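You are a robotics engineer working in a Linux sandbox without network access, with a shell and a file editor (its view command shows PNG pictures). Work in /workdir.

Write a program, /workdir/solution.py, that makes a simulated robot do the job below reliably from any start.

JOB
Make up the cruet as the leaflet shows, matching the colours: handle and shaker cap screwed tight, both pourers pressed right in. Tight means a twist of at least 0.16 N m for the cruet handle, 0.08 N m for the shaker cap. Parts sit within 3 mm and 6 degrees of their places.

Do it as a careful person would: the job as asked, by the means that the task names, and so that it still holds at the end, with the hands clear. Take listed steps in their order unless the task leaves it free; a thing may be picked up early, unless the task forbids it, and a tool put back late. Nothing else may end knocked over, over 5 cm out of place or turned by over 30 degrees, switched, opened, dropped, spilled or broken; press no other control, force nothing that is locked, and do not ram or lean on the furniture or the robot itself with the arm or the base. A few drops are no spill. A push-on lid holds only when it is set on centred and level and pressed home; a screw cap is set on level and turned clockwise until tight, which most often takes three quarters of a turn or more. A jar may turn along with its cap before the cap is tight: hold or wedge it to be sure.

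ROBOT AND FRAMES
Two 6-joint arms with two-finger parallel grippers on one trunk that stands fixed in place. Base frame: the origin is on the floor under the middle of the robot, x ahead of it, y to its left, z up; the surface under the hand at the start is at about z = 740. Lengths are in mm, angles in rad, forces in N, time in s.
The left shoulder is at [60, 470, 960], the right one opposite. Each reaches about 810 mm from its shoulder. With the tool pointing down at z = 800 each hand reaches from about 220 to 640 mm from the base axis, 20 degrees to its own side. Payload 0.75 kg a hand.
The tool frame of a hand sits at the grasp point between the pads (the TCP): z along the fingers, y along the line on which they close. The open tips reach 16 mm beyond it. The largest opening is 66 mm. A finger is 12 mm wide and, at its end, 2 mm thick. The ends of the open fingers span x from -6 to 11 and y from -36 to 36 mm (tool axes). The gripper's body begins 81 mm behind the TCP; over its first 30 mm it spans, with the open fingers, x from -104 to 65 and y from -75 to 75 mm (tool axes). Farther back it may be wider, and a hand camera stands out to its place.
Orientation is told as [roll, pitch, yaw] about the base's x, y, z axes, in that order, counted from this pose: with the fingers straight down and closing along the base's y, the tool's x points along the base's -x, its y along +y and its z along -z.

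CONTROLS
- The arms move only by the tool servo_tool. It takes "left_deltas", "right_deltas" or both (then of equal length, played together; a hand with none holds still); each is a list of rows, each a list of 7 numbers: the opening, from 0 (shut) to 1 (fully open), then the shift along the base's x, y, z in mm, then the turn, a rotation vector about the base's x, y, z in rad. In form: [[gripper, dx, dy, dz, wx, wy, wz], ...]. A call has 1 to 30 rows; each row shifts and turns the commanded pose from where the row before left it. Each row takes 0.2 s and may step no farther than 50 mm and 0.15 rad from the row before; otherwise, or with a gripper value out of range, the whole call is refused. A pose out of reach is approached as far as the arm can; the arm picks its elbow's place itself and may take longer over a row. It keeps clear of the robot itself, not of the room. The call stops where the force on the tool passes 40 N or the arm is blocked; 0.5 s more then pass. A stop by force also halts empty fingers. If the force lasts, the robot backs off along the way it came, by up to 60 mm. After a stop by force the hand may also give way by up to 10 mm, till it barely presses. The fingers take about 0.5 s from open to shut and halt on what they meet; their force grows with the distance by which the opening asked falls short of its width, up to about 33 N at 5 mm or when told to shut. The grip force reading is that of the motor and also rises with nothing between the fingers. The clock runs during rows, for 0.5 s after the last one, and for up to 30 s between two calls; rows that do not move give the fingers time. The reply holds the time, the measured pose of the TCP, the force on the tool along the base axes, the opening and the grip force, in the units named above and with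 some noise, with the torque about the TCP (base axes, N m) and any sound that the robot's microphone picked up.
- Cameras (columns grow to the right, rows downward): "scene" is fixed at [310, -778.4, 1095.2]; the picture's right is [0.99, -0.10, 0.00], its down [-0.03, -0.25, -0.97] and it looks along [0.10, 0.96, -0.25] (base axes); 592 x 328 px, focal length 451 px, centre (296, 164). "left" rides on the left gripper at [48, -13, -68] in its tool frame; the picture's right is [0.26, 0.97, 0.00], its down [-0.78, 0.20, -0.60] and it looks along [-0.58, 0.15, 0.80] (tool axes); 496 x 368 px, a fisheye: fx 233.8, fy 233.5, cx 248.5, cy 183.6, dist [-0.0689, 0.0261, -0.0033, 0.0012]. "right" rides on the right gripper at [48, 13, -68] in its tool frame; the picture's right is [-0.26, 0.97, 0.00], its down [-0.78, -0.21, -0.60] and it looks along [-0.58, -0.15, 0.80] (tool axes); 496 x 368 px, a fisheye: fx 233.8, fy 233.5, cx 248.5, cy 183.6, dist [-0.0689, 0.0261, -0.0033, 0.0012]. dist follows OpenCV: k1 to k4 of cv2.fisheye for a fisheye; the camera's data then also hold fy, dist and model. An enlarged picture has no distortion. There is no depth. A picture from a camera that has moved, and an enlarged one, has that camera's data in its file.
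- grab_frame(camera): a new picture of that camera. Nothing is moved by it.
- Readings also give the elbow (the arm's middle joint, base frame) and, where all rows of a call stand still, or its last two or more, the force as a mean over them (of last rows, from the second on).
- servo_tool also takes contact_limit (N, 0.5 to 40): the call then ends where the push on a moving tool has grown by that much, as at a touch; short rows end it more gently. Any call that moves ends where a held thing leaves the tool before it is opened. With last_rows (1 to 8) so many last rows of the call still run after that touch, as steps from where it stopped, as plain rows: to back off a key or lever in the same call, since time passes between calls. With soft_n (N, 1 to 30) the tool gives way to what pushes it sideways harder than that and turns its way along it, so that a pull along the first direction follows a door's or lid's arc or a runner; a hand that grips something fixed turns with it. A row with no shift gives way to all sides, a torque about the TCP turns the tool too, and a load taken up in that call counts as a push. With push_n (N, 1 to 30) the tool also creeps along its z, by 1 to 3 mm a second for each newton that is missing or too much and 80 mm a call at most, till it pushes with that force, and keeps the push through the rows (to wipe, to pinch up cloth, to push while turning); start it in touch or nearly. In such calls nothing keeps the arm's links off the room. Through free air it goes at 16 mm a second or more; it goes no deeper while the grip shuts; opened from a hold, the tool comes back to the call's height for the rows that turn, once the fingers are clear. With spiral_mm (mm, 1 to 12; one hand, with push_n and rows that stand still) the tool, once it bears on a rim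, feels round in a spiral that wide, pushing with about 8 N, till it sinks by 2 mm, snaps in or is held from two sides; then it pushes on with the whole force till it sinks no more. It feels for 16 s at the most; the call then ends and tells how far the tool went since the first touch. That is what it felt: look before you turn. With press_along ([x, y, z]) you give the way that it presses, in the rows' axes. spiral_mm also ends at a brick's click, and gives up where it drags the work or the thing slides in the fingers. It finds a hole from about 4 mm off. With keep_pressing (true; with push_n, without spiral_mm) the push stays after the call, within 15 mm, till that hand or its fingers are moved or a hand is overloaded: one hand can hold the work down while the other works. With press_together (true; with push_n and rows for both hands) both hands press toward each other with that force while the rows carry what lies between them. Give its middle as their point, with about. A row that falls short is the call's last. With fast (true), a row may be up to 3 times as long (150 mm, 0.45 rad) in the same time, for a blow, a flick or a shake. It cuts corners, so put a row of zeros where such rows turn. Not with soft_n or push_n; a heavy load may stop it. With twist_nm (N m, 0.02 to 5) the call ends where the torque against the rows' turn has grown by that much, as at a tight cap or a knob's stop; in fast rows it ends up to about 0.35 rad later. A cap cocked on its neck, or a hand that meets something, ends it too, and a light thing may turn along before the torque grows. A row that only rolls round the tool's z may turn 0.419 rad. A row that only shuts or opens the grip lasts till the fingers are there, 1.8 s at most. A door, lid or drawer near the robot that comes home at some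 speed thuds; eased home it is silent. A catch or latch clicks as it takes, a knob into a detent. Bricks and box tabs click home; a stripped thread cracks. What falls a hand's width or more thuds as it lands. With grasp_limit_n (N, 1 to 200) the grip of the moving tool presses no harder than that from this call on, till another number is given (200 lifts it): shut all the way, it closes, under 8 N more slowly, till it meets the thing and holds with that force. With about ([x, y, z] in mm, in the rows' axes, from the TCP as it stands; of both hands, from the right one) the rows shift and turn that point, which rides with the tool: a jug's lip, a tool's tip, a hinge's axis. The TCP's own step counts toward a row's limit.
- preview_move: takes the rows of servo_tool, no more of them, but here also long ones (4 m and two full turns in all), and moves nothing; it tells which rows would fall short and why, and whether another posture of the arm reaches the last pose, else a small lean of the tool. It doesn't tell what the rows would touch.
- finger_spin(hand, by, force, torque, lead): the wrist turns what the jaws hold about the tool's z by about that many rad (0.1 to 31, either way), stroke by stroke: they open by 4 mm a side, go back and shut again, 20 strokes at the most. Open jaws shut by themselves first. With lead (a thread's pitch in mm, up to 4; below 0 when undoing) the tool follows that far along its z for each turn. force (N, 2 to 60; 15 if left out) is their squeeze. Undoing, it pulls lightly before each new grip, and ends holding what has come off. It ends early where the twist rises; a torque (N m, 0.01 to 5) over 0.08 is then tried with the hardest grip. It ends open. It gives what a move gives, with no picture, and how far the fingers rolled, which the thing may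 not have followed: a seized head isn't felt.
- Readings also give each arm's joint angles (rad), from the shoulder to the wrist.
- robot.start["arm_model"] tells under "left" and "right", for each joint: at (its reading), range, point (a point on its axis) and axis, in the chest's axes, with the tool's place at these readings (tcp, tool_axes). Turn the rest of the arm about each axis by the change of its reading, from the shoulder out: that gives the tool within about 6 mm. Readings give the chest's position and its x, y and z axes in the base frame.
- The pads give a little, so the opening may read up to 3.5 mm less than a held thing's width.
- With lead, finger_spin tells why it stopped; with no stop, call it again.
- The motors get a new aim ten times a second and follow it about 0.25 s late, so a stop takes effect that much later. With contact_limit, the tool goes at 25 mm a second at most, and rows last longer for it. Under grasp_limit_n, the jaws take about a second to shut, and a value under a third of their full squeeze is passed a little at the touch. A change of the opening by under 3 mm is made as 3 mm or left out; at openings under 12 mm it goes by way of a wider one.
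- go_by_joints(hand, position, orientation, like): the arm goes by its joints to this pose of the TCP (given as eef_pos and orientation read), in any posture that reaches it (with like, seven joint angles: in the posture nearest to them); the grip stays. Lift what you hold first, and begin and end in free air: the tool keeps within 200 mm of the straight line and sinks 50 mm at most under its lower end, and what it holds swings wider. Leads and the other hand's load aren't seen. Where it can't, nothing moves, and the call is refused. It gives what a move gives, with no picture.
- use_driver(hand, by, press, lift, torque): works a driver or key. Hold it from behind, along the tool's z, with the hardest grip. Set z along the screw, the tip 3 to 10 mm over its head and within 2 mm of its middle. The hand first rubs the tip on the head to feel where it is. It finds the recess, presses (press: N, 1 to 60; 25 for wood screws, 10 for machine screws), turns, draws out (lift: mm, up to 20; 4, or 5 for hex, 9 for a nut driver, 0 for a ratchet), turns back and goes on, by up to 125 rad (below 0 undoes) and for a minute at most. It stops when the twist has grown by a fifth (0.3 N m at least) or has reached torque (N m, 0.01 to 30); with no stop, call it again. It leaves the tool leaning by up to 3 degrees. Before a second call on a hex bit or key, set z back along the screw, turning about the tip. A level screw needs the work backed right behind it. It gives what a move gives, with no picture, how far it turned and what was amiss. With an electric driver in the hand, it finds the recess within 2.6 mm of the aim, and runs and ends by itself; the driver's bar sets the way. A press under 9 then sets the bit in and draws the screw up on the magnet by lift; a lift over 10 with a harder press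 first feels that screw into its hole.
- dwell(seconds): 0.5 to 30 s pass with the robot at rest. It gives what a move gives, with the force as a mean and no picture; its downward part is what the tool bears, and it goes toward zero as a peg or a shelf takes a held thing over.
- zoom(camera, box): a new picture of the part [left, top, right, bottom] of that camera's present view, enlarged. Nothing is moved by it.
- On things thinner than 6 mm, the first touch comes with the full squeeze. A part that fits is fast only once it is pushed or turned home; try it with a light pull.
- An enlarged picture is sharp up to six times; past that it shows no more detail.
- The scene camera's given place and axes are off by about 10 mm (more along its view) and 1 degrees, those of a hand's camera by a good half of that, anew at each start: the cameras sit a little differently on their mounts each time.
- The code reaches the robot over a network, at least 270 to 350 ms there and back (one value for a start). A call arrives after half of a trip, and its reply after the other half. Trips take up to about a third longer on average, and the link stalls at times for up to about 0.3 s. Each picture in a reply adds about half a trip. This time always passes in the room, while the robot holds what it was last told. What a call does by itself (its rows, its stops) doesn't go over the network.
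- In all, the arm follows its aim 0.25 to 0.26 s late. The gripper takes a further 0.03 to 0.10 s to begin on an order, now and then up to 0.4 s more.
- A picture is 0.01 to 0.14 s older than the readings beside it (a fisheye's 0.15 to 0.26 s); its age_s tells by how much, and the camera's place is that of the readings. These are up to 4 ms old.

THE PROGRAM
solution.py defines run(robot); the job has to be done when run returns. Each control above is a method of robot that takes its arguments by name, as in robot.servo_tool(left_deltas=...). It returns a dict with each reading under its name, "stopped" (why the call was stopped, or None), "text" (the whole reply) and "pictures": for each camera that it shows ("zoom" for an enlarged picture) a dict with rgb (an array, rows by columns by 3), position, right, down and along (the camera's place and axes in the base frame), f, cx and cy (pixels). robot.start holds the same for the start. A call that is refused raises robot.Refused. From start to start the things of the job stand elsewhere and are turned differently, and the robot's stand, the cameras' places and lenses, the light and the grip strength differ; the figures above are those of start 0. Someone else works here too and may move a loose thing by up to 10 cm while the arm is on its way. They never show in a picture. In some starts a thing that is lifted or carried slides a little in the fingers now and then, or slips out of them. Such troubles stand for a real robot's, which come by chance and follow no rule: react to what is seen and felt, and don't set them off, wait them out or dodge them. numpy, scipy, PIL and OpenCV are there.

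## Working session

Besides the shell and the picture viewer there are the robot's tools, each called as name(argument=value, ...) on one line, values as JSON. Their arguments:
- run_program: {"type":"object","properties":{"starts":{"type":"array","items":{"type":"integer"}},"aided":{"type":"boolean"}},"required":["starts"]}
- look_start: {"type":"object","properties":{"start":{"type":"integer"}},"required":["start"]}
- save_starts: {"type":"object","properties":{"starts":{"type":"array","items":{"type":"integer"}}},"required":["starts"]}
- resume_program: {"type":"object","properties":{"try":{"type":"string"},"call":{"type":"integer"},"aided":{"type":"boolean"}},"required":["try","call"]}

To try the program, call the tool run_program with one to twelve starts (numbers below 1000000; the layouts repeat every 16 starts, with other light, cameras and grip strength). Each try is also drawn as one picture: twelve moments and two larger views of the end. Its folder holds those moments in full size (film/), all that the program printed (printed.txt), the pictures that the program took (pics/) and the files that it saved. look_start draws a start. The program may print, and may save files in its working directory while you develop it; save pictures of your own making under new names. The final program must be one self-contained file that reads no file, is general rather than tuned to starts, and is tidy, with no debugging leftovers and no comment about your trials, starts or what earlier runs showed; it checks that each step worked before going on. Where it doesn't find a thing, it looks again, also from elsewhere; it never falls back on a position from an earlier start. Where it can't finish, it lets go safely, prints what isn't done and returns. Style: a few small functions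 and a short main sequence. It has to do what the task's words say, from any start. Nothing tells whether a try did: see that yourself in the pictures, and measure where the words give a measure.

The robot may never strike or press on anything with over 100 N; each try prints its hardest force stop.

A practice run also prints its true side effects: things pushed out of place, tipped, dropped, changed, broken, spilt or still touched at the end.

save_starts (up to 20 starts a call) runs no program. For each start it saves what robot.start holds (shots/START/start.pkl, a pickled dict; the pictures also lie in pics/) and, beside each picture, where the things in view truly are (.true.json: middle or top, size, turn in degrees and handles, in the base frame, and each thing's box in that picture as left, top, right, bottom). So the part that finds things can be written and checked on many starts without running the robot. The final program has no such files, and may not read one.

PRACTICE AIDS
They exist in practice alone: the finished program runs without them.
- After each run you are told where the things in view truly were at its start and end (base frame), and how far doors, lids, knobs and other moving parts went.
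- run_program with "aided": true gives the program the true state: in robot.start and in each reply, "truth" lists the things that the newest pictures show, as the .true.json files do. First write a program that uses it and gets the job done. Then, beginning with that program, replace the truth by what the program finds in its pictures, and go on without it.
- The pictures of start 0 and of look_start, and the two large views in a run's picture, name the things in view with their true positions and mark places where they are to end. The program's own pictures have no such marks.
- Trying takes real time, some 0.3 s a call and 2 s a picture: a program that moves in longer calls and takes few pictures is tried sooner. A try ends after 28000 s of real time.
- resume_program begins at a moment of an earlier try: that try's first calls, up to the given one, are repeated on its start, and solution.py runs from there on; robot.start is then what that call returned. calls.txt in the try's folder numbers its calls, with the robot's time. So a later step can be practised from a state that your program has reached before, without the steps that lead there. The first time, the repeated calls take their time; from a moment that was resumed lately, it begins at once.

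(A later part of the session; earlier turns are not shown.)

```bash
cd /workdir; cat src/d_vision.py; cat ed.py t14.py t19.py devlib.py; ls runs | tail -30
```

```text
# ---------------------------------------------------------------- pictures

# log(red / green), log(blue / green) and log(brightness) against the table's: mean, then spread
COLOURS = {"wood": [(0.3, -0.32, -0.35), (0.1, 0.12, 0.4)],
           "pine": [(0.27, -0.35, 0), (0.08, 0.1, 0.25)],
           "green": [(-0.2, -0.5, -0.5), (0.17, 0.2, 0.5)],
           "red": [(0.65, -0.08, -0.6), (0.22, 0.15, 0.5)],
           "black": [(0.05, -0.03, -0.9), (0.17, 0.15, 0.3)],
           "white": [(0.05, -0.05, 0.1), (0.1, 0.1, 0.4)],
           "steel": [(0.05, -0.05, 0), (0.1, 0.1, 0.6)]}
CELL = 2.0
PLAN = np.stack(np.meshgrid(np.arange(160, 720, CELL), np.arange(-400, 440, CELL), 0), -1)[:, :, 0]


def grain(image):
    """Each pixel's edge as a vector: its length tells how clear, its angle is twice the normal's."""
    dv, du = np.gradient(image, axis=(0, 1))
    uu, uv, vv = [cv2.GaussianBlur((a * b).sum(2), (0, 0), 0.8) for a, b in ((du, du), (du, dv), (dv, dv))]
    return np.dstack([uu - vv, 2 * uv]) / (uu + vv + 0.02 ** 2)[..., None]


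def doubled(normals):
    return np.stack([normals[:, 0] ** 2 - normals[:, 1] ** 2, 2 * normals[:, 0] * normals[:, 1]], -1)


def sample(image, pixels):
    p = np.float32(pixels - 0.5).reshape(-1, pixels.shape[-2], 2)
    found = cv2.remap(image, p[..., 0], p[..., 1], cv2.INTER_LINEAR, borderMode=cv2.BORDER_REPLICATE)
    return found.reshape(pixels.shape[:-1] + image.shape[2:])


def camera_pose(shot):
    axes = np.transpose([shot["right"], shot["down"], shot["along"]])
    return pose(Rotation.from_matrix(axes).as_rotvec(), shot["position"])


class Picture:
    """A picture from an arm's camera, against which things are fitted."""

    def __init__(self, arm, shot):
        self.arm, self.shot, self.q, self.fingers = arm, shot, arm.hand.q, arm.fingers.pieces
        self.T, self.screens = arm.camera.pose(), [arm.fingers, arm.other().balls()]
        rgb = shot["rgb"].astype(np.float32)
        height, width = rgb.shape[:2]
        lit = cv2.circle(np.zeros((height, width), np.uint8), (width // 2, height // 2), width // 2 - 8, 1, -1)
        self.free = np.pad(lit[3:-3, 3:-3], 3) * (1 - self.cover(arm.hand.pose(), self.fingers))

        root = np.sqrt(rgb / 255 + 0.02)
        grey = root.mean(2, keepdims=True)
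        self.tint = cv2.GaussianBlur(grey + 2.5 * (root - grey), (0, 0), 0.7)
        self.grain = grain(self.tint)

        log = np.log(cv2.GaussianBlur(rgb, (0, 0), 0.8) + 10)
        tone = np.dstack([log[..., 0] - log[..., 1], log[..., 2] - log[..., 1], log.mean(2)])
        floor = self.project(PLAN[20:-20:8, 20:-20:8] + TABLE * Z)
        floor = sample(tone, floor)[sample(self.free, floor) > 0.5]
        self.tone = tone - np.median(floor if len(floor) > 20 else tone[self.free > 0], 0)
        self.colours = {}

    def recall(self):
        """Sets the arm's readings back to those of this picture."""
        self.arm.hand.read(self.q)
        self.arm.fingers.pieces, self.T = self.fingers, self.arm.camera.pose()

    def project(self, points):
        p = (points - self.T[:3, 3]) @ self.T[:3, :3]
        r = np.hypot(p[..., 0], p[..., 1]) + 1e-9
        angle, c = np.minimum(np.arctan2(r, p[..., 2]), 1.6), self.shot
        scale = angle * np.polyval([*c["dist"][::-1], 1], angle ** 2) / r
        return p[..., :2] * scale[..., None] * [c["f"], c["fy"]] + [c["cx"], c["cy"]]

    def cover(self, T, pieces):
        """The pixels that pieces at the pose T take up."""
        mask = np.zeros(self.shot["rgb"].shape[:2], np.uint8)
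        for piece in pieces:
            corners = piece.corners[::1 + len(piece.corners) // 60]
            pixels = self.project(carry(T, np.vstack([piece.corners, *(corners[:, None] + corners) / 2])))
            cv2.fillConvexPoly(mask, cv2.convexHull(np.int32(pixels)), 1)
        return np.float32(cv2.dilate(mask, np.ones((5, 5))))

    def colour(self, name):
        if name not in self.colours:
            mean, spread = np.float32(COLOURS[name])
            self.colours[name] = np.exp(-0.5 * (((self.tone - mean) / spread) ** 2).sum(2))
        return self.colours[name]

    def flow(self, points):
        """The points' pixels, and how these move with a twist of the thing."""
        pixels = self.project(points)
        slope = np.stack([self.project(points + 0.01 * axis) - pixels for axis in (X, Y, Z)], -1) / 0.01
        return pixels, np.concatenate([slope, np.cross(points[:, None], slope)], -1)

    def in_sight(self, thing, points, screens):
        if thing is self.arm.fingers:
            return np.ones(len(points), bool)
        pixels = self.project(points)
        seen = norm(pixels - [self.shot["cx"], self.shot["cy"]], axis=1) < self.free.shape[1] / 2 - 10
        seen &= (pixels[:, 1] > 4) & (pixels[:, 1] < len(self.free) - 4)
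        for screen in self.screens + screens:
            if seen.any():
                seen[seen] = ~screen.hides(self.T[:3, 3], points[seen])
        return seen

    def outline(self, thing):
        """The thing's visible edge points, but for those seen end-on: their pixels, normals and flow."""
        T = thing.pose()
        eye = (inv(T) @ self.T[:, 3])[:3]
        points, along = map(np.vstack, zip(*[piece.outline(eye) for piece in thing.pieces]))
        points, along = carry(T, points), along @ T[:3, :3].T
        rays = points - self.T[:3, 3]
        seen = self.in_sight(thing, points, known()) & (norm(np.cross(rays, along), axis=1) > 0.3 * norm(rays, axis=1))
        pixels, flow = self.flow(points[seen])
        normals = np.einsum("kij,kj->ki", flow[..., :3], along[seen])[:, ::-1] * [1, -1]
        return pixels, normals / (norm(normals, axis=1)[:, None] + 1e-9), flow

    def edges(self, pixels, normals, reach):
        """How far along each normal the nearest strong edge lies, and how strong it is."""
        steps = np.arange(-reach - 1, reach + 1.01, 0.5)
        lines = pixels[:, None] + normals[:, None] * steps[:, None]
        tint = sum(sample(self.tint, lines + k * normals[:, None, ::-1] * [1, -1]) for k in (-1.5, 0, 1.5)) / 3
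        slope = norm(tint[:, 2:] - tint[:, :-2], axis=2)
        before, here, after, steps = slope[:, :-2], slope[:, 1:-1], slope[:, 2:], steps[2:-2]
        merit = np.sqrt(here) * (here >= after) * (here > before) * np.exp(-(steps / reach) ** 2)
        best = np.arange(len(merit)), merit.argmax(1)
        fine = 0.25 * (before - after)[best] / np.minimum((before - 2 * here + after)[best], -1e-6)
        return steps[best[1]] + np.clip(fine, -0.5, 0.5), np.clip(here[best] / 0.05, 0, 1) * (merit[best] > 0)

    def spots(self, thing):
        """Visible points on the thing's faces, by colour: pixels and flow."""
        T, found = thing.pose(), []
        for piece in thing.pieces:
            points = carry(T, piece.spots)
            points = points[((self.T[:3, 3] - points) * (piece.spot_normals @ T[:3, :3].T)).sum(1) >= 0]
            points = points[self.in_sight(thing, points, known(thing))]
            if len(points):
                found.append((self.colour(piece.colour), *self.flow(points)))
        return found

    def align(self, thing, pixels, normals, flow):
        """Brings the thing within a pixel or two of its best match among the poses that the belief allows."""
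        H = thing.sway() - self.arm.camera.sway()
        sizes, ways = np.linalg.eigh(H @ BELIEF.cov @ H.T)
        sizes = np.sqrt(np.abs(sizes) + 1e-12)
        spots = self.spots(thing)
        few = slice(None, None, 1 + len(pixels) // 150)
        best, spread = np.zeros(6), 1.3 * np.eye(6)
        for _ in range(5):
            wander = np.sqrt((np.einsum("ki,kij->kj", normals, flow @ (ways * sizes) @ spread) ** 2).sum(1).mean())
            if wander < 0.8:
                break
            tries = best + np.vstack([np.zeros(6), RANDOM.normal(size=(1500, 6))]) @ spread.T
            moves = tries @ (ways * sizes).T
            found = sample(cv2.GaussianBlur(self.grain, (0, 0), 0.5 + wander / 8),
                           pixels[few] + np.tensordot(moves, flow[few], (1, 2)))
            score = (found * doubled(normals[few])).sum(2).mean(1)
            for image, at, spot_flow in spots:
                score += 0.5 * sample(image, at + np.tensordot(moves, spot_flow, (1, 2))).mean(1) / len(spots)
            tries = tries[np.argsort(0.004 * (tries ** 2).sum(1) - score)[:25]]
            best, spread = tries[0], np.linalg.cholesky(np.cov(tries.T) + 1e-9 * np.eye(6))
        BELIEF.x = BELIEF.x + BELIEF.cov @ H.T @ ways @ (best / sizes)

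    def fit(self, thing, enough=0.4):
        """Fits the thing's outline; a good fit is taken into the belief.

        Returns the share of the outline that lies on edges, or None where too little of it is in view."""
        before, self.T = BELIEF.x.copy(), self.arm.camera.pose()
        pixels, normals, flow = self.outline(thing)
        if len(pixels) < 25:
            return None
        self.align(thing, pixels, normals, flow)
        for reach in (3, 2, 1.5):
            self.T = self.arm.camera.pose()
            pixels, normals, flow = self.outline(thing)
            if len(pixels) < 25:
                BELIEF.x = before
                return None
            A, H = np.einsum("ki,kij->kj", normals, flow), thing.sway() - self.arm.camera.sway()
            gaps, strength = self.edges(pixels, normals, reach)
            S = H @ BELIEF.cov @ H.T + self.bias(thing, A, flow, strength)
            miss, wanted = gaps, gaps + A @ H @ (BELIEF.x - before)
            for _ in range(6):
                weight = strength / (1 + (miss / (0.4 * reach)) ** 2) ** 2 * 4 / max(1, len(A) / 50)
                information = A.T @ (A * weight[:, None])
                damping = inv(np.eye(6) + information @ S)
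                pull = damping @ A.T @ (weight * wanted)
                miss = wanted - A @ S @ pull
            BELIEF.x = before + BELIEF.cov @ H.T @ pull
        along_edge = (sample(self.grain, pixels + normals * gaps[:, None]) * doubled(normals)).sum(1) > 0.2
        quality = np.mean(np.sqrt(strength) * (np.abs(miss) < 0.8) * along_edge)
        if thing.parent in THINGS and off_seat(thing)[1] < -4:
            quality = 0.0
        if quality < enough:
            BELIEF.x = before
        else:
            cov = BELIEF.cov - BELIEF.cov @ H.T @ damping @ information @ H @ BELIEF.cov
            BELIEF.cov = (cov + cov.T) / 2
        self.T = self.arm.camera.pose()
        return quality

    def bias(self, thing, A, flow, strength):
        """The covariance of a fit's error, as a twist: neighbouring edge points share the errors of lens and model."""
        variance = 0.3 ** 2 + 0.25 ** 2 * (flow[..., :3] ** 2).sum((1, 2)) / 2
        trust = strength / variance * 10 / max(len(A), 50)
        back = inv(twists(shift(thing.centre())))
        return inv(A.T @ (A * trust[:, None]) + back.T @ np.diag(loose(4, 4, 0.1, 0.1) ** -2.0) @ back)


# ---------------------------------------------------------------- finding things

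def top_view(pictures, height, colours):
    """The pictures laid onto the level plane at that height and averaged: grain and colours."""
    total, count = 0, 0
    for picture in pictures:
        picture.recall()
        points = PLAN + height * Z
        pixels = picture.project(points)
        weight = sample(picture.free, pixels) * (300 / norm(points - picture.T[:3, 3], axis=2)).clip(0, 1) ** 3
        maps = np.dstack([grain(sample(picture.tint, pixels))] + [sample(picture.colour(c), pixels) for c in colours])
        total, count = total + maps * weight[..., None], count + weight
    return np.float32(total / (count + 0.15)[..., None])


def template(thing, height, colours):
    """The thing's edges and colours near that height, seen from above: points and a weight for each map."""
    T, points, weights = thing.pose(), [], []
    eye = T[:3, 3] + 5000 * Z
    for piece in thing.pieces:
        rim, along = piece.outline(carry(inv(T), eye[None])[0])
        points += [rim, piece.spots]
        weights += [np.pad(-doubled(along @ T[:2, :3].T), ((0, 0), (0, len(colours)))),
                    np.tile(np.r_[0, 0, [c == piece.colour for c in colours]], (len(piece.spots), 1))]
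    points, weights = carry(T, np.vstack(points)), np.vstack(weights)
    use = (np.abs(points[:, 2] - height) < 14) & ~(thing.hides(eye, points) & weights[:, :2].any(1))
    points, weights = points[use], weights[use]
    return points, weights / np.r_[[weights[:, :2].any(1).sum()] * 2, weights[:, 2:].sum(0)].clip(1)


def guesses(thing, pictures, rest, height, step):
    """The free places where a thing that rests like this matches the top view best: (score, pose)."""
    colours = sorted({piece.colour for piece in thing.pieces} - {"steel", "white"})
    rest, height = FLOOR.pose() @ rest, FLOOR.pose()[2, 3] + height
    thing.put(FLOOR, rest, loose(0))
    maps, (points, weights) = top_view(pictures, height, colours), template(thing, height, colours)
    middle = points.mean(0) * [1, 1, 0]
    half = int(norm(points[:, :2] - middle[:2], axis=1).max() / CELL) + 2
    headings, scores = np.radians(np.arange(0, 360, step)), []
    for heading in headings:
        cells = np.round(carry(about(Z, heading), points - middle) / CELL).astype(int) + half
        kernel = np.zeros((2 * half + 1, 2 * half + 1, maps.shape[2]), np.float32)
        spun = np.c_[weights[:, :2] @ about(Z, 2 * heading)[:2, :2].T, weights[:, 2:]]
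        np.add.at(kernel, (cells[:, 1], cells[:, 0]), spun)
        match = [cv2.filter2D(maps[..., k], -1, kernel[..., k], borderType=cv2.BORDER_CONSTANT)
                 for k in range(maps.shape[2])]
        scores.append((match[0] + match[1] + 0.1).clip(0)
                      * np.prod([(m + 0.02).clip(0) ** len(colours) ** -0.5 for m in match[2:]], 0))
    best, which = np.max(scores, 0), np.argmax(scores, 0)
    peaks = np.argwhere((best == cv2.dilate(best, np.ones((11, 11)))) & (best > 0.3 * best.max()))
    found = [(best[i, j], shift(PLAN[i, j]) @ about(Z, headings[which[i, j]]) @ shift(-middle) @ rest)
             for i, j in peaks[np.argsort(-best[tuple(peaks.T)])[:25]]]
    return [(score, T) for score, T in found if possible(thing, T)]


def possible(thing, T):
    """Whether the thing could rest there: inside nothing else, and raised only in the block."""
    if T[2, 2] > 0.9 and T[2, 3] > FLOOR.pose()[2, 3] + 2:
        return BLOCK.parent and BLOCK.distance(T[None, :3, 3])[0] < 0
    points = carry(T, np.vstack([piece.spots for piece in thing.pieces]))
    return all((other.distance(points) < -2).mean() < 0.1 for other in known(thing))


def agreement(thing, pictures):
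    """Fits the thing to the pictures; returns how well it fits."""
    qualities = []
    for picture in sorted(pictures, key=lambda picture: norm(picture.T[:3, 3] - thing.centre())):
        picture.recall()
        qualities.append(picture.fit(thing))
    qualities = [quality for quality in qualities if quality is not None]
    return sum(qualities) / (len(qualities) + 0.15)


def find(thing, pictures):
    """Searches for the thing on its seat and all over the table; tells whether it was found."""
    def attempt(parent, T, spread, doubt=0.0):
        thing.put(parent, T, spread)
        trials.append((agreement(thing, pictures) - doubt, BELIEF.x, BELIEF.cov, parent, thing.local))
        BELIEF.x, BELIEF.cov = x.copy(), cov.copy()

    def best():
        return max(trials, key=lambda trial: trial[0])

    x, cov = BELIEF.x.copy(), BELIEF.cov.copy()
    trials = [(0.36, x, cov, None, thing.local)]
    if thing in SEATS and SEATS[thing][0].parent:
        attempt(SEATS[thing][0], shift(SEATS[thing][3] / 2 * Z) @ seat(thing), loose(1, 2.5, 0.01), doubt=0.12)
    for rest in thing.rests:
        found = guesses(thing, pictures, *rest)[:4] if best()[0] < 0.55 else []
        for score, T in found:
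            if score > 0.4 * found[0][0] and best()[0] < 0.62:
                slack = 0.01 if T[2, 2] > 0.9 else 0.03
                attempt(FLOOR, T, loose(5 if known(thing) else 20, 20 * slack, slack, 3 / thing.size))
    DEBUG('find', thing.name, [round(float(t[0]), 2) for t in trials[1:]])
    _, BELIEF.x, BELIEF.cov, thing.parent, thing.local = best()
    return thing.parent is not None
def sub(f,a,b):
    s=open('/workdir/src/'+f).read(); assert s.count(a)==1,(f,a,s.count(a)); open('/workdir/src/'+f,'w').write(s.replace(a,b))
def between(f,a,b,new):
    s=open('/workdir/src/'+f).read(); i=s.index(a); j=s.index(b,i) if b else len(s); open('/workdir/src/'+f,'w').write(s[:i]+new+s[j:])
exec(open('devlib.py').read())
dev()
SHOW=lambda *a:None
def relook(path,show=False):
    pics,things=snap(path);it=iter(pics)
    for a in ARMS: a.picture=lambda:next(it)
    t0=time.time()
    try: look([p.arm for p in pics],*things); r=''
    except Trouble as e: r='TROUBLE'
    say(path[-19:-4],r,' '.join(NOTES),'%.1fs'%(time.time()-t0));NOTES.clear()
    REPORT('',*things)
    return [draw(p,things) for p in pics]
if __name__=='__main__':
    ims=[]
    for a in sys.argv[1:]:
        run,ks=a.split(':')
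        for k in ks.split(','): ims+=relook('runs/%s/snap%03d.pkl'%(run,int(k)))
    mont(ims[:6],2 if len(ims)<5 else 3,scale=.7 if len(ims)<5 else .55)
exec(open('devlib.py').read())
dev();DEBUG=say
for f in '37/mark207 38/mark259 39/mark215 39/mark265 39/mark339 41/mark221 42/mark308 44/mark322 44/mark340 44/mark389 45/mark208 45/mark294'.split():
    state=pickle.load(open('runs/030_start%s.pkl'%f,'rb'))[0];SETSTATE(state)
    held=[a for a in ARMS if a.held()]
    t0=time.time()
    try:
        if held:
            arm=held[0];thing=arm.held();base,_,depth,_=SEATS[thing]
            scores = rate(arm, thing, arm.grip, seat(thing) @ SPINS @ inv(thing.pose()) @ arm.hand.pose())
            spin = SPINS[np.argmax(scores + 0.2 * sum(np.roll(scores, k) for k in (-2, -1, 1, 2)))]
            goal=arm.joints_for(shift((depth+30) * Z) @ seat(thing) @ spin @ inv(thing.pose()) @ arm.hand.pose())
            say(f,thing.name,arm.name,arm.joints().round(2),goal.round(2),np.round(clearance(arm,np.array([arm.joints(),goal]),loaded=True)).ravel())
            way=route(arm,goal)
            say([chain(arm.hand.shoulder,q)[-1][:3,3].round().tolist() for q in way])
        else:
            for arm in ARMS:
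                T=HANDLE.pose();points = carry(T, ring_points(8, np.repeat([2, 15], 6), np.arange(12) * np.pi / 3))
                q=viewpoints(arm,points,[HANDLE,STAND],False);say(f,arm.name,len(q))
                if q: route(arm,q[0])
    except Trouble as e: say(e)
    say('%.1fs'%(time.time()-t0))
import pickle,time,sys,glob,os
def DEBUG(*a): print(*a)
def TRACE(*a): pass
def fresh():
    for f in sorted(glob.glob('/workdir/src/[a-y]_*.py')): exec(compile(open(f).read(),f,'exec'),globals())
fresh()
np.set_printoptions(linewidth=200,suppress=True)
from mont import mont
NAMES={'stand':'cruet stand','parts block':'cruet parts block','handle':'cruet handle'}
def true_centre(truth,t): return np.array(truth[NAMES.get(t.name,t.name)]['centre'])
def draw(pic,things=None,k=2):
    im=cv2.resize((255*(pic.shot['rgb']/255)**.7).astype(np.uint8),None,fx=k,fy=k,interpolation=cv2.INTER_CUBIC)
    for t in things or known():
        u,n,f=pic.outline(t)
        if len(u):
            g,s=pic.edges(u,n,1.5)
            for a,b,c in zip(u,g,s): cv2.circle(im,tuple((a*k).astype(int)),1 if k>1.6 else 0,(255,255,0) if abs(b)<.8 and c>.4 else (255,0,255),-1)
    return im
class Fake: pass
def load(run):
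    fresh();L=pickle.load(open(f'/workdir/runs/{run}/log.pkl','rb'));r=Fake();r.start=L[0][1]
    ARMS[:]=[Arm(r,'left',1),Arm(r,'right',-1)];pics=[];truth={}
    for l in L[1:]:
        if l[0]=='go':
            for a in ARMS: a.reply=l[3];a.read()
        else:
            pics.append(Picture(ARMS[l[1]=='right'],l[2]['pictures'][l[1]]));truth.update({t['name']:t for t in l[2]['truth']})
    return pics,truth
from truth import things as true_things
def layout(s,rng=None):
    fresh();r=Fake();r.start=pickle.load(open(f'/workdir/shots/{s}/start.pkl','rb'))
    ARMS[:]=[Arm(r,'left',1),Arm(r,'right',-1)];T=true_things(s)
    for a in ARMS: a.hand.read(PARK*a.signs)
    for t in THINGS:
        d=T[NAMES.get(t.name,t.name)];c=np.array(d['centre'],float);yaw=np.radians(d['yaw'])
        if d['tilt']==0: P=shift([c[0],c[1],d['foot_top_z'][0]])@about(Z,yaw)
        elif t is HANDLE: P=shift([c[0],c[1],740])@about(Z,np.radians(93 if s==4 else 86))@shift(-81*X)@t.rests[1][0]
        else: P=shift([c[0],c[1],740])@about(Z,yaw-np.pi/2)@shift(-31*X)@t.rests[1][0]
        t.put(FLOOR,P,loose(1))
    ROOM.rear=max(carry(t.pose(),t.skin)[:,0].max() for t in THINGS)+25
    y=np.vstack([carry(t.pose(),t.skin) for t in THINGS])[:,1];ROOM.span=(y.min(),y.max())
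    return T
def dev():
    fresh();exec(open('/workdir/dev_tail.py').read(),globals());globals()['print']=say
    globals().update(DEBUG=lambda *a:None,TRACE=lambda *a:None,SNAP=lambda *a:None)
    r=Fake();r.start=pickle.load(open('/workdir/shots/0/start.pkl','rb'));ARMS[:]=[Arm(r,'left',1),Arm(r,'right',-1)]
def snap(path):
    state,shots,things,DEV['truth']=pickle.load(open(path,'rb'));SETSTATE(state)
    return [Picture(ARMS[k],shot) for k,q,shot in shots],[THINGS[k] for k in things]
032_start63
033_start49
033_start55
034_start60
035_start60
036_start60
037_start65
037_start66
037_start67
037_start68
037_start69
037_start70
037_start72
037_start73
037_start75
037_start76
037_start78
037_start79
038_start0
038_start1
038_start10
038_start11
038_start12
038_start2
038_start3
038_start4
038_start5
038_start6
038_start7
038_start9
```

```bash
cd /workdir; cat t27.py t25.py; python3 t27.py 037; grep -n -E "push|pressed|snap" runs/037_start73/log.txt | head -80
```

```text
import pickle,glob,re,sys,numpy as np
for run in sorted(sum([glob.glob('runs/%s*'%a) for a in sys.argv[1:]],[])):
    log=open(run+'/log.txt').read()
    for name,base in (('green pourer','oil bottle'),('red pourer','vinegar bottle')):
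        m=re.search('MARK mounted %s call (\d+)'%name,log);e=re.findall('MARK done %s call (\d+)'%name,log)
        if not m or not e: continue
        fs=sorted(glob.glob(run+'/mark*.pkl'),key=lambda f:int(re.findall(r'\d+',f)[-1]))
        out=[]
        for f in (run+'/mark%03d.pkl'%int(m[1]),run+'/mark%03d.pkl'%int(e[0]),fs[-1]):
            T=pickle.load(open(f,'rb'))[2];a,b=T[name],T[base]
            out.append('%s t%d/%d b%d'%(np.int32(np.array(a['centre'])-b['centre']),a['tilt'],b['tilt'],b['centre'][2]))
        print(run[5:],name[:3],m[1],' | '.join(out))
import pickle,glob,re,sys,numpy as np
def wrap(a): return (a+60)%360-60
for run in sorted(glob.glob('runs/03[02]_start*')) if len(sys.argv)<2 else sorted(sum([glob.glob('runs/%s*'%a) for a in sys.argv[1:]],[])):
    log=open(run+'/log.txt').read()
    for name,base,key in (('shaker cap','salt shaker','shaker cap'),('cruet handle','cruet stand','handle')):
        m=re.search('MARK mounted %s call (\d+)'%key,log);e=re.findall('MARK done %s call (\d+)'%key,log)
        if not m or not e: continue
        seq=[]
        for f in sorted(glob.glob(run+'/snap*.pkl'),key=lambda f:int(re.findall(r'\d+',f)[-1])):
            k=int(re.findall(r'\d+',f)[-1])
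            if int(m[1])<=k<=int(e[-1]):
                T=pickle.load(open(f,'rb'))[3];seq.append((T[name]['yaw'],T[base]['yaw'],T[name]['centre'][2]))
        seq=np.array(seq);d=wrap(-np.diff(seq[:,:2],axis=0));use=np.abs(d).max(1)>1.5
        rel=(d[:,0]-d[:,1])
        print(run[5:],key[-6:],'rel %d'%rel.sum(),'base %d'%d[:,1].sum(),'z',seq[-1,2],' '.join('%d/%d'%(a,b) for a,b in zip(rel[use],d[use,1]))[-90:])
037_start65 gre 402 [ 0  0 74] t2/0 b807 | [ 0  0 69] t1/0 b807 | [ 0  0 69] t0/0 b807
037_start65 red 505 [ 0  0 75] t1/0 b807 | [ 0  0 69] t0/0 b807 | [ 0  0 69] t0/0 b807
037_start67 gre 546 [ 0  1 74] t1/0 b807 | [ 0 -1 69] t0/0 b807 | [ 0  0 69] t0/0 b807
037_start67 red 649 [ 0 -1 75] t2/0 b807 | [ 0  1 69] t1/0 b807 | [ 1  0 69] t0/0 b807
037_start69 gre 408 [ 0  1 75] t3/0 b807 | [ 0  0 69] t0/0 b807 | [ 0  1 69] t0/0 b807
037_start69 red 511 [ 0 -1 74] t1/0 b807 | [ 0  0 69] t0/0 b807 | [ 0  0 69] t0/0 b807
037_start70 gre 415 [ 0  1 74] t2/0 b807 | [ 0  1 69] t1/0 b807 | [ 0  0 69] t0/0 b807
037_start70 red 642 [ 1  1 81] t3/0 b807 | [-1  0 69] t1/0 b807 | [ 0  0 69] t0/0 b807
037_start72 gre 513 [ 2 -1 76] t3/0 b807 | [ 0  1 69] t0/0 b807 | [ 0  0 69] t0/0 b807
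037_start72 red 645 [-1  0 75] t2/0 b807 | [ 0  0 69] t0/0 b807 | [ 0  0 69] t0/0 b807
037_start73 gre 460 [-1  1 76] t3/0 b807 | [ 0  0 69] t0/0 b807 | [ 0  0 69] t0/0 b807
037_start73 red 578 [ 0 -1 74] t2/0 b807 | [ 0  0 69] t1/0 b807 | [ 0  0 69] t0/0 b807
037_start75 gre 406 [ 1  1 75] t2/0 b807 | [-1  0 69] t1/0 b807 | [ 0  0 69] t0/0 b807
037_start75 red 551 [ 0 -1 76] t2/0 b807 | [ 0  0 69] t0/0 b807 | [ 0  0 69] t0/0 b807
037_start76 gre 541 [ 0  1 75] t3/0 b807 | [ 0  0 69] t0/0 b807 | [ 0  0 69] t0/0 b807
037_start76 red 666 [ 0 -1 75] t2/0 b807 | [ 0  0 69] t0/0 b807 | [ 0  0 69] t0/0 b807
037_start78 gre 458 [ 2  1 76] t4/0 b807 | [-1  0 69] t1/0 b807 | [ 0  0 69] t0/0 b807
037_start78 red 595 [-1 -1 75] t2/0 b807 | [ 0  0 69] t1/0 b807 | [ 0  0 69] t0/0 b807
037_start79 gre 577 [-1  0 75] t1/0 b807 | [ 0  1 69] t0/0 b807 | [ 0  0 69] t0/0 b807
037_start79 red 716 [ 2 -1 75] t4/0 b807 | [ 0  0 69] t1/0 b807 | [ 0  0 69] t0/0 b807
274:   push 12 [-0.1  1.4 24. ] [ 3.  -1.2 13.7] green [383  35 881] y103 t3
275:   push 16 [-0.7  1.6 22.9] [ 3.1 -4.1 15.1] green [383  35 880] y103 t3
276:  !! 480 heard: snap
277:   push 20 [-2.1  2.6 19.9] [ 1.8 -1.9 17.4] green [381  36 877] y103 t2
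278:   push 24 [-2.4  2.7 19.8] [ 4.7 -5.2 22.4] green [381  36 877] y103 t2
279:   push 28 [-2.2  2.8 19.8] [ 7.7 -8.  26.7] green [382  36 877] y103 t2
280:  pressed 28 [True] [ 7.7 -8.  26.7]
287:   push 12 [ 0.3  0.8 21.6] [ 3.8 -4.6 14.3] green [384  34 876] y104 t1
288:   push 16 [ 0.   0.9 21.4] [ 5.3 -7.2 19. ] green [384  34 876] y104 t1
289:   push 20 [-0.6  1.4 21.2] [ 5.8 -5.9 21.5] green [383  34 876] y104 t1
290:   push 24 [-1.8  2.4 20.6] [ 2.7 -0.1 23.6] green [382  35 876] y104 t1
291:   push 28 [-1.9  2.5 20.5] [ 4.3 -3.7 28.4] green [382  36 876] y104 t1
292:  pressed 28 [True, False] [ 4.3 -3.7 28.4]
336:   push 12 [ 0.  -0.8 25.7] [ 0.5  4.3 12.1] red p [378 -83 880] y-81 t2
337:   push 16 [ 0.  -0.2 25.1] [ 4.   7.6 15.5] red p [378 -83 880] y-81 t2
338:  !! 598 heard: snap
339:   push 20 [ 1.1 -1.5 21.3] [ 3.7  8.9 16.8] red p [380 -84 876] y-81 t1
340:   push 24 [ 1.3 -1.8 21.1] [ 1.6  5.9 19.6] red p [380 -85 876] y-81 t1
341:   push 28 [ 2.1 -2.5 21.2] [-8.3 -1.5 21. ] red p [381 -85 876] y-81 t1
342:   push 32 [ 2.8 -2.1 20.4] [-1.   5.3 24.4] red p [381 -85 876] y-81 t1
343:   push 36 [ 3.1 -1.6 19.5] [ 0.5  7.5 29. ] red p [381 -85 876] y-81 t1
344:  pressed 36 [True] [ 0.5  7.5 29. ]
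351:   push 12 [ 2.  -1.3 22. ] [ 4.3  6.6 11.1] red p [382 -86 877] y-82 t1
352:   push 16 [ 1.7 -1.2 21.7] [-2.2  3.1 13.4] red p [382 -86 877] y-82 t1
353:   push 20 [ 2.1 -1.  21.4] [ 1.4  6.  17.3] red p [382 -86 877] y-82 t1
354:   push 24 [ 2.2 -1.1 21. ] [-0.8  5.3 22.3] red p [382 -86 877] y-83 t2
355:   push 28 [ 2.5 -1.5 20.7] [-1.3  6.5 26.4] red p [382 -86 877] y-83 t2
356:   push 32 [ 2.8 -1.5 20.5] [-0.4  8.4 31. ] red p [383 -86 877] y-83 t2
357:  pressed 32 [True, False] [-0.4  8.4 31. ]
406:   push 12 [-0.1  0.2 20.6] [3.1 7.2 9.4] red p [381 -85 877] y-85 t1
407:   push 16 [ 0.   0.1 20.4] [ 3.9  8.1 14. ] red p [381 -85 877] y-85 t1
408:   push 20 [ 0.2 -0.1 20.2] [-1.4  5.  15.7] red p [381 -85 877] y-85 t1
409:   push 24 [ 0.6 -0.2 20. ] [-8.2  0.4 17. ] red p [382 -85 877] y-85 t1
410:   push 28 [ 1.5 -0.3 19.3] [-1.9  6.5 22.5] red p [383 -86 877] y-85 t1
411:   push 32 [ 1.5 -0.6 18.6] [ 3.8 10.6 28.9] red p [382 -86 877] y-85 t1
412:   push 36 [ 2.4 -0.8 15.4] [-0.2  8.6 27.9] red p [383 -86 877] y-85 t1
413:   push 40 [ 3.5 -1.5  7.2] [-0.5  9.1 22.1] red p [382 -86 877] y-87 t1
414:   push 44 [ 3.4 -1.3  4.5] [-1.2  8.9 25.9] red p [382 -86 877] y-86 t1
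415:   push 48 [ 3.8 -1.1  4.1] [ 2.2 12.2 32.8] red p [382 -86 877] y-86 t1
416:  pressed 48 [False] [ 2.2 12.2 32.8]
423:   push 12 [-0.3  0.5 20.4] [ 4.8  6.4 15.8] red p [382 -83 876] y-86 t1
424:   push 16 [-0.2  0.2 20. ] [-1.9  1.5 18.4] red p [383 -83 876] y-85 t0
425:   push 20 [-0.1 -0.1 20. ] [ 2.7  6.3 22.7] red p [383 -83 876] y-85 t0
426:   push 24 [ 0.3 -0.  19.6] [ 1.7  6.2 27.7] red p [383 -83 876] y-85 t0
427:   push 28 [ 0.4 -0.1 19.4] [ 0.3  6.2 30.9] red p [383 -83 876] y-85 t0
428:   push 32 [ 0.6 -0.1 19.2] [ 2.   8.  34.7] red p [383 -83 876] y-85 t0
429:  pressed 32 [False, False] [ 2.   8.  34.7]
436:   push 12 [ 0.1  0.2 19.5] [-0.7  2.2 15.1] red p [383 -83 876] y-83 t0
437:   push 16 [ 0.4  0.1 19.4] [-0.5  4.9 17.5] red p [383 -83 876] y-83 t0
438:   push 20 [ 0.8  0.2 19.2] [ 0.7  5.3 23.6] red p [383 -83 876] y-82 t0
439:   push 24 [ 0.7  0.2 19.2] [-1.1  4.4 28. ] red p [383 -83 876] y-82 t0
440:   push 28 [ 1.1  0.3 19.1] [ 0.   5.9 30.5] red p [383 -83 876] y-82 t0
441:   push 32 [ 1.2  0.2 18.9] [-1.7  4.2 34.8] red p [383 -83 876] y-82 t1
442:  pressed 32 [False, False, False] [-1.7  4.2 34.8]
491:   push 12 [ 0.1  0.3 21.7] [-1.2  0.6 16.6] red p [383 -83 876] y-80 t0
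492:   push 16 [ 0.3  0.2 21.4] [-5.7 -1.7 18.4] red p [383 -84 876] y-80 t0
493:   push 20 [ 0.8  0.1 21. ] [ 3.2  6.2 24.4] red p [383 -84 876] y-80 t0
494:   push 24 [ 0.9 -0.2 20.7] [-0.9  3.4 24.5] red p [383 -84 876] y-79 t0
495:   push 28 [ 1.4 -0.1 19.9] [-0.6  4.4 30.1] red p [384 -84 876] y-79 t0
496:   push 32 [ 1.4 -0.3 19.7] [-0.1  6.7 32.1] red p [384 -84 876] y-79 t0
498:   push 36 [ 1.5 -0.3 20.6] [-1.4 -2.1  0.5] red p [384 -84 876] y-78 t1
499:  pressed 36 [False] [-1.4 -2.1  0.5]
506:   push 12 [ 0.8  0.8 22.2] [ 4.4  7.3 12.6] red p [384 -84 876] y-82 t1
507:   push 16 [ 0.7  0.7 21.9] [ 3.3  6.6 15.5] red p [384 -84 876] y-82 t1
508:   push 20 [ 0.8  0.6 22. ] [ 2.   6.5 17.7] red p [384 -84 876] y-82 t1
509:   push 24 [ 0.8  0.4 21.7] [-0.3  5.4 21.5] red p [384 -84 876] y-82 t1
510:   push 28 [ 1.   0.5 21.2] [-0.4  6.3 25.9] red p [384 -84 876] y-82 t2
511:   push 32 [ 1.2  0.5 21. ] [-1.9  4.  28.9] red p [385 -84 876] y-82 t2
512:   push 36 [ 1.5  0.7 20.7] [ 3.1 11.5 36.7] red p [385 -84 876] y-81 t2
513:  pressed 36 [False, False] [ 3.1 11.5 36.7]
520:   push 12 [ 0.7  0.9 22.2] [ 0.8  3.3 14.6] red p [384 -82 876] y-80 t1
521:   push 16 [ 1.   0.6 21.9] [ 0.4  4.3 17.8] red p [384 -82 876] y-80 t1
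522:   push 20 [ 1.8  0.6 21.7] [ 0.9  4.8 21.9] red p [385 -83 876] y-80 t1
523:   push 24 [ 2.1  0.2 21.2] [-4.2  0.2 25.6] red p [385 -83 876] y-80 t1
524:   push 28 [ 2.3  0.5 21. ] [ 1.9  7.  31.6] red p [385 -83 876] y-80 t1
525:   push 32 [ 2.3  0.5 20.8] [-1.2  4.6 36.2] red p [386 -83 876] y-80 t1
526:  pressed 32 [False, False, False] [-1.2  4.6 36.2]/workdir/t27.py:5: SyntaxWarning: invalid escape sequence '\d'
  m=re.search('MARK mounted %s call (\d+)'%name,log);e=re.findall('MARK done %s call (\d+)'%name,log)
/workdir/t27.py:5: SyntaxWarning: invalid escape sequence '\d'
  m=re.search('MARK mounted %s call (\d+)'%name,log);e=re.findall('MARK done %s call (\d+)'%name,log)
```

```bash
cd /workdir; grep -n -E "twisted|wound|stroke|STOP" runs/037_start66/log.txt | head -40; for s in 70 67; do grep -n -B8 -A1 -E "missed" runs/037_start$s/log.txt | cut -c1-200; done
```

```text
67:  stroke left -10.0 110 140
74:  twisted -141.0 [-7.1  6.3  9.4] [-0.1  -0.26  0.12]
75:  stroke left 0.0 150 270
81:  twisted 90.0 [-1.8 -0.8 -0.3] [-0.25 -0.12  0.1 ]
82:  stroke left 0.0 150 270
88:  twisted 91.0 [ 8.5 -9.9  6.6] [0.12 0.12 0.08]
89:  stroke left 0.0 150 270
95:  twisted 90.0 [-3.9  5.4  2.1] [-0.1  -0.19  0.13]
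96:  stroke left 0.0 150 270
102:  twisted 90.0 [-2.7  4.9  3. ] [-0.01 -0.21  0.07]
103:  stroke left 0.0 150 270
109:  STOP 215 stopped in row 17 (left hand): the torque grew by the amount asked; the commanded pose is now the measured one
110:  twisted 101.0 [-1.   2.9 -0.4] [-0.01 -0.07 -0.3 ]
111:  stroke left 0.0 150 270
117:  STOP 235 stopped in row 3 (left hand): the torque grew by the amount asked; the commanded pose is now the measured one
118:  twisted -10.0 [ 2.2 -1.1  1.5] [ 0.01  0.04 -0.38]
119:  wound [-4.4  5.7 10.6] [-0.13 -0.22  0.34]
162:  stroke left 0.0 170 270
168:  STOP 291 stopped in row 3 (left hand): the torque grew by the amount asked; the commanded pose is now the measured one
169:  twisted -8.0 [ 1.  -0.3 -0.1] [ 0.05 -0.07 -0.31]
170:  wound [-4.8  7.3 10.3] [-0.03 -0.15  0.27]
218:  STOP 368 stopped in row 3 (left hand): the held thing left the tool; the commanded pose is now the measured one
267-  route 1.4 2 1 127
268- fetch red pourer 0.0
269- pick red pourer right 14 tilt 80.0
270-  route 2.1 2 1 110
271-  look 479 redpou 0.71
272-  look 481 redpou 0.56 redpou*3 0.60 redpou*8 0.60
273-  # at red pou err [1.  0.5 0.3] tilt 88.8 90 true 557 0 751 yaw 21
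274-  gap 16.3 33.2 [-11.5 -10.3   2.6]
275:Trouble: missed the red pourer
276-MARK trouble call 488 t 911.5
--
311-MARK stock call 523 t 987.9
312- fetch red pourer 0.0
313- pick red pourer right 14 tilt 80.0
314-  route 2.1 2 1 106
315-  look 527 redpou 0.60 redpou*3 0.61 redpou*8 0.61
316-  look 529 redpou 0.61 redpou*3 0.61 redpou*8 0.59
317-  # at red pou err [1.1 0.2 0.3] tilt 88.8 90 true 559 1 751 yaw 12
318-  gap 17.5 32.3 [-4.5 -4.9  1.9]
319:Trouble: missed the red pourer
320-MARK trouble call 536 t 1035.5
248-  route 1.7 2 1 107
249- fetch green pourer 1.41
250- pick green pourer left 14 tilt -60.0
251-  route 1.6 2 1 126
252-  look 424 greenp 0.77
253-  look 426 greenp 0.71
254-  # at green p err [ 1.8  1.  -0.1] tilt 87.5 90 true 525 177 751 yaw 95
255-  gap 18.9 23.2 [-3.2  1.6  2.7]
256:Trouble: missed the green pourer
257-MARK trouble call 434 t 879.5
```

```bash
cd /workdir; python3 t25.py 037 2>/dev/null | grep handle; grep -h -A1 "heard: snap" runs/037*/log.txt | grep push | awk '{print $2}' | sort | uniq -c; grep -h "off seat" runs/037*/log.txt | awk '{print $3, $(NF-1)}' | sort | awk '{a[$1]=a[$1]" "$2} END{for(k in a) print k, a[k]}'
```

```text
037_start65 handle rel 1440 base -1 z 839.0 268/0 269/0 269/0 270/0 269/0 90/0 5/-1
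037_start66 handle rel 1456 base 20 z 839.0 141/0 269/1 271/-1 269/0 270/0 236/22 0/-2
037_start67 handle rel 1440 base -2 z 839.0 128/0 268/0 269/0 270/0 270/-1 235/0
037_start68 handle rel 1440 base 1 z 839.0 92/-2 123/-3 130/0 125/4 133/-1 122/0 129/0 131/0 147/1 127/1 145/4 36/-1 0/-2
037_start69 handle rel 1454 base 0 z 839.0 109/0 269/-1 269/0 269/0 268/1 267/1 3/-1
037_start70 handle rel 1456 base 2 z 839.0 270/1 272/-1 271/0 270/1 271/0 102/1
037_start72 handle rel 1454 base 6 z 839.0 79/-1 125/-1 124/-4 110/-2 135/0 104/2 130/-1 128/0 133/0 133/0 130/2 111/10 12/1
037_start73 handle rel 1439 base 2 z 839.0 189/2 188/1 271/0 270/0 270/0 251/1 0/-2
037_start75 handle rel 1440 base 1 z 839.0 269/-1 270/0 269/0 270/0 266/3 91/-1 5/0
037_start76 handle rel 1439 base -5 z 839.0 153/-2 156/-3 149/2 156/0 171/0 160/0 191/0 272/0 32/-1 -1/-1
037_start78 handle rel 1440 base -3 z 839.0 119/0 269/0 268/0 270/0 268/0 245/0 1/-3
037_start79 handle rel 1440 base 5 z 839.0 4/3 111/-3 84/5 108/-3 99/-1 116/-2 92/0 107/2 113/0 101/0 99/0 104/-1 98/1 104/0 33/2 7/2
      7 16
      7 20
      2 24
      1 28
oil  -0.2 -0.2 -0.2 -0.3 -0.6 -0.6 -0.6 -0.6 -0.6 0.0
red  -0.2 0.0 0.3 0.4 0.5 0.5 0.7 0.8 0.8 1.4 1.5 1.6
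vinegar  -0.0 -0.2 -0.4 -2.3 -2.6 0.1 0.1 0.1 0.1 0.2
salt  -0.1 -0.1 -0.3 -0.3 -0.4 -0.8 -0.9 0.1 0.2 0.4
pepper  -0.0 -0.1 -0.1 -0.1 -0.2 -0.5 0.0 0.1 0.2 0.2 0.3 0.3
shaker  0.0 0.1 0.2 0.2 0.2 0.2 0.3 0.3 0.4 0.5
handle  -0.0 -0.1 -0.2 -0.2 -0.4 -0.4 0.0 0.1 0.1 0.2 0.5 0.5 1.5
green  -0.5 -0.5 -0.6 -0.8 -0.9 -1.1 -1.2 -1.2 0.0 0.2
```

```bash
cd /workdir; python3 t25.py 030 032 2>/dev/null | grep handle | cut -c1-170; for s in 65 66 67 69 70 72 73 75 78; do echo $s; grep -E "twisted -?[0-9]+\.0 \[" runs/037_start$s/log.txt | sed -E 's/\] \[.*//' | awk '{printf "%s ", $NF} END{print ""}'; done
```

```text
030_start32 handle rel 1454 base -8 z 839.0 54/-1 125/-1 119/-1 125/-1 119/-1 135/-3 131/0 129/0 129/-1 107/3 118/0 131/2 24/0 8/-4
030_start35 handle rel 1439 base 2 z 839.0 269/0 269/0 269/0 267/2 269/0 96/0
030_start37 handle rel 1440 base 10 z 839.0 102/0 270/0 268/3 271/0 272/0 258/10 0/-3
030_start38 handle rel 1441 base -2 z 839.0 125/-2 268/0 269/-1 266/2 268/0 245/1 0/-2
030_start39 handle rel 1440 base -1 z 839.0 100/0 268/0 269/0 269/0 270/0 264/1
030_start41 handle rel 1440 base 0 z 839.0 269/0 170/0 269/1 269/0 271/0 192/0
030_start42 handle rel 1440 base -10 z 839.0 104/-2 124/-2 146/-3 133/-1 133/0 134/0 133/0 151/0 129/0 141/-1 104/1 8/-2
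030_start43 handle rel 1440 base 1 z 839.0 149/0 272/0 271/0 271/0 270/0 207/1
030_start44 handle rel 1441 base -7 z 839.0 155/-2 152/0 150/0 148/0 168/0 189/0 271/-1 208/-1 0/-3
030_start45 handle rel 1441 base 10 z 839.0 166/5 271/0 270/0 270/0 271/0 193/9 1/-3
030_start47 handle rel 1439 base -7 z 839.0 61/-2 151/0 149/0 161/0 158/1 159/0 158/0 159/-1 158/0 121/-1 4/-4
032_start48 handle rel 1456 base -13 z 839.0 94/-2 136/-3 117/0 110/0 121/-1 124/0 112/-1 118/0 133/-1 131/-1 129/-1 127/1 4/-4
032_start49 handle rel 1440 base 2 z 839.0 269/0 269/0 268/1 268/2 270/0 92/0 4/-1
032_start50 handle rel 1440 base -12 z 839.0 101/-3 136/-2 118/-1 142/0 139/-1 140/0 142/0 141/-1 132/0 139/0 105/0 5/-4
032_start51 handle rel 1439 base 0 z 839.0 250/1 268/1 269/0 270/0 269/0 106/-1 7/-1
032_start52 handle rel 1440 base 2 z 839.0 125/-3 123/-2 119/1 125/3 133/0 132/0 128/2 128/0 138/0 130/0 137/1 22/0
032_start55 handle rel 1440 base 6 z 839.0 111/0 268/2 270/0 270/-1 269/1 252/4
032_start56 handle rel 1452 base -4 z 839.0 80/-1 98/1 103/0 126/-2 119/-1 105/1 112/-1 111/1 117/0 122/-1 123/0 116/0 110/0 10/-1
032_start58 handle rel 1441 base -5 z 839.0 89/0 119/-1 144/-2 123/-1 112/0 117/1 121/0 138/-1 119/0 118/0 122/0 109/-1 10/0
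032_start60 handle rel 1440 base -5 z 839.0 152/-1 142/0 151/-1 152/0 150/-1 149/0 190/0 189/0 155/-1 10/-1
032_start61 handle rel 1455 base -1 z 839.0 267/0 270/0 269/0 269/0 269/1 106/0 5/-1
032_start62 handle rel 1441 base -2 z 839.0 141/0 269/0 269/0 271/-2 269/0 222/2 0/-2
032_start63 handle rel 1441 base -8 z 839.0 111/-1 134/-1 135/-2 133/0 117/0 131/0 143/0 138/0 137/0 136/0 118/-2 8/-2
65
9.2 5.4 3.5 3.8 6.7 2. 1.9 
66
9.4 -0.3 6.6 2.1 3. -0.4 1.5 -0.1 
67
9.1 6.9 3.4 10.1 10.5 -0.9 -3.2 
69
9.9 8.1 6.2 2.9 6.5 2.9 0.5 
70
6.8 7.2 2.3 3. 11.8 -1.9 0.2 
72
8.3 13.9 11.5 11.8 14.1 11.8 11.2 10.7 14.9 11.4 12.4 9.7 -0.8 
73
8.5 8. 7. 9.4 10.7 0.2 -2.4 
75
8.9 7. 5.7 5.6 3.2 3.2 1.2 
78
7. 2.3 5.7 6.2 4.5 -0.3 -1.4 
```

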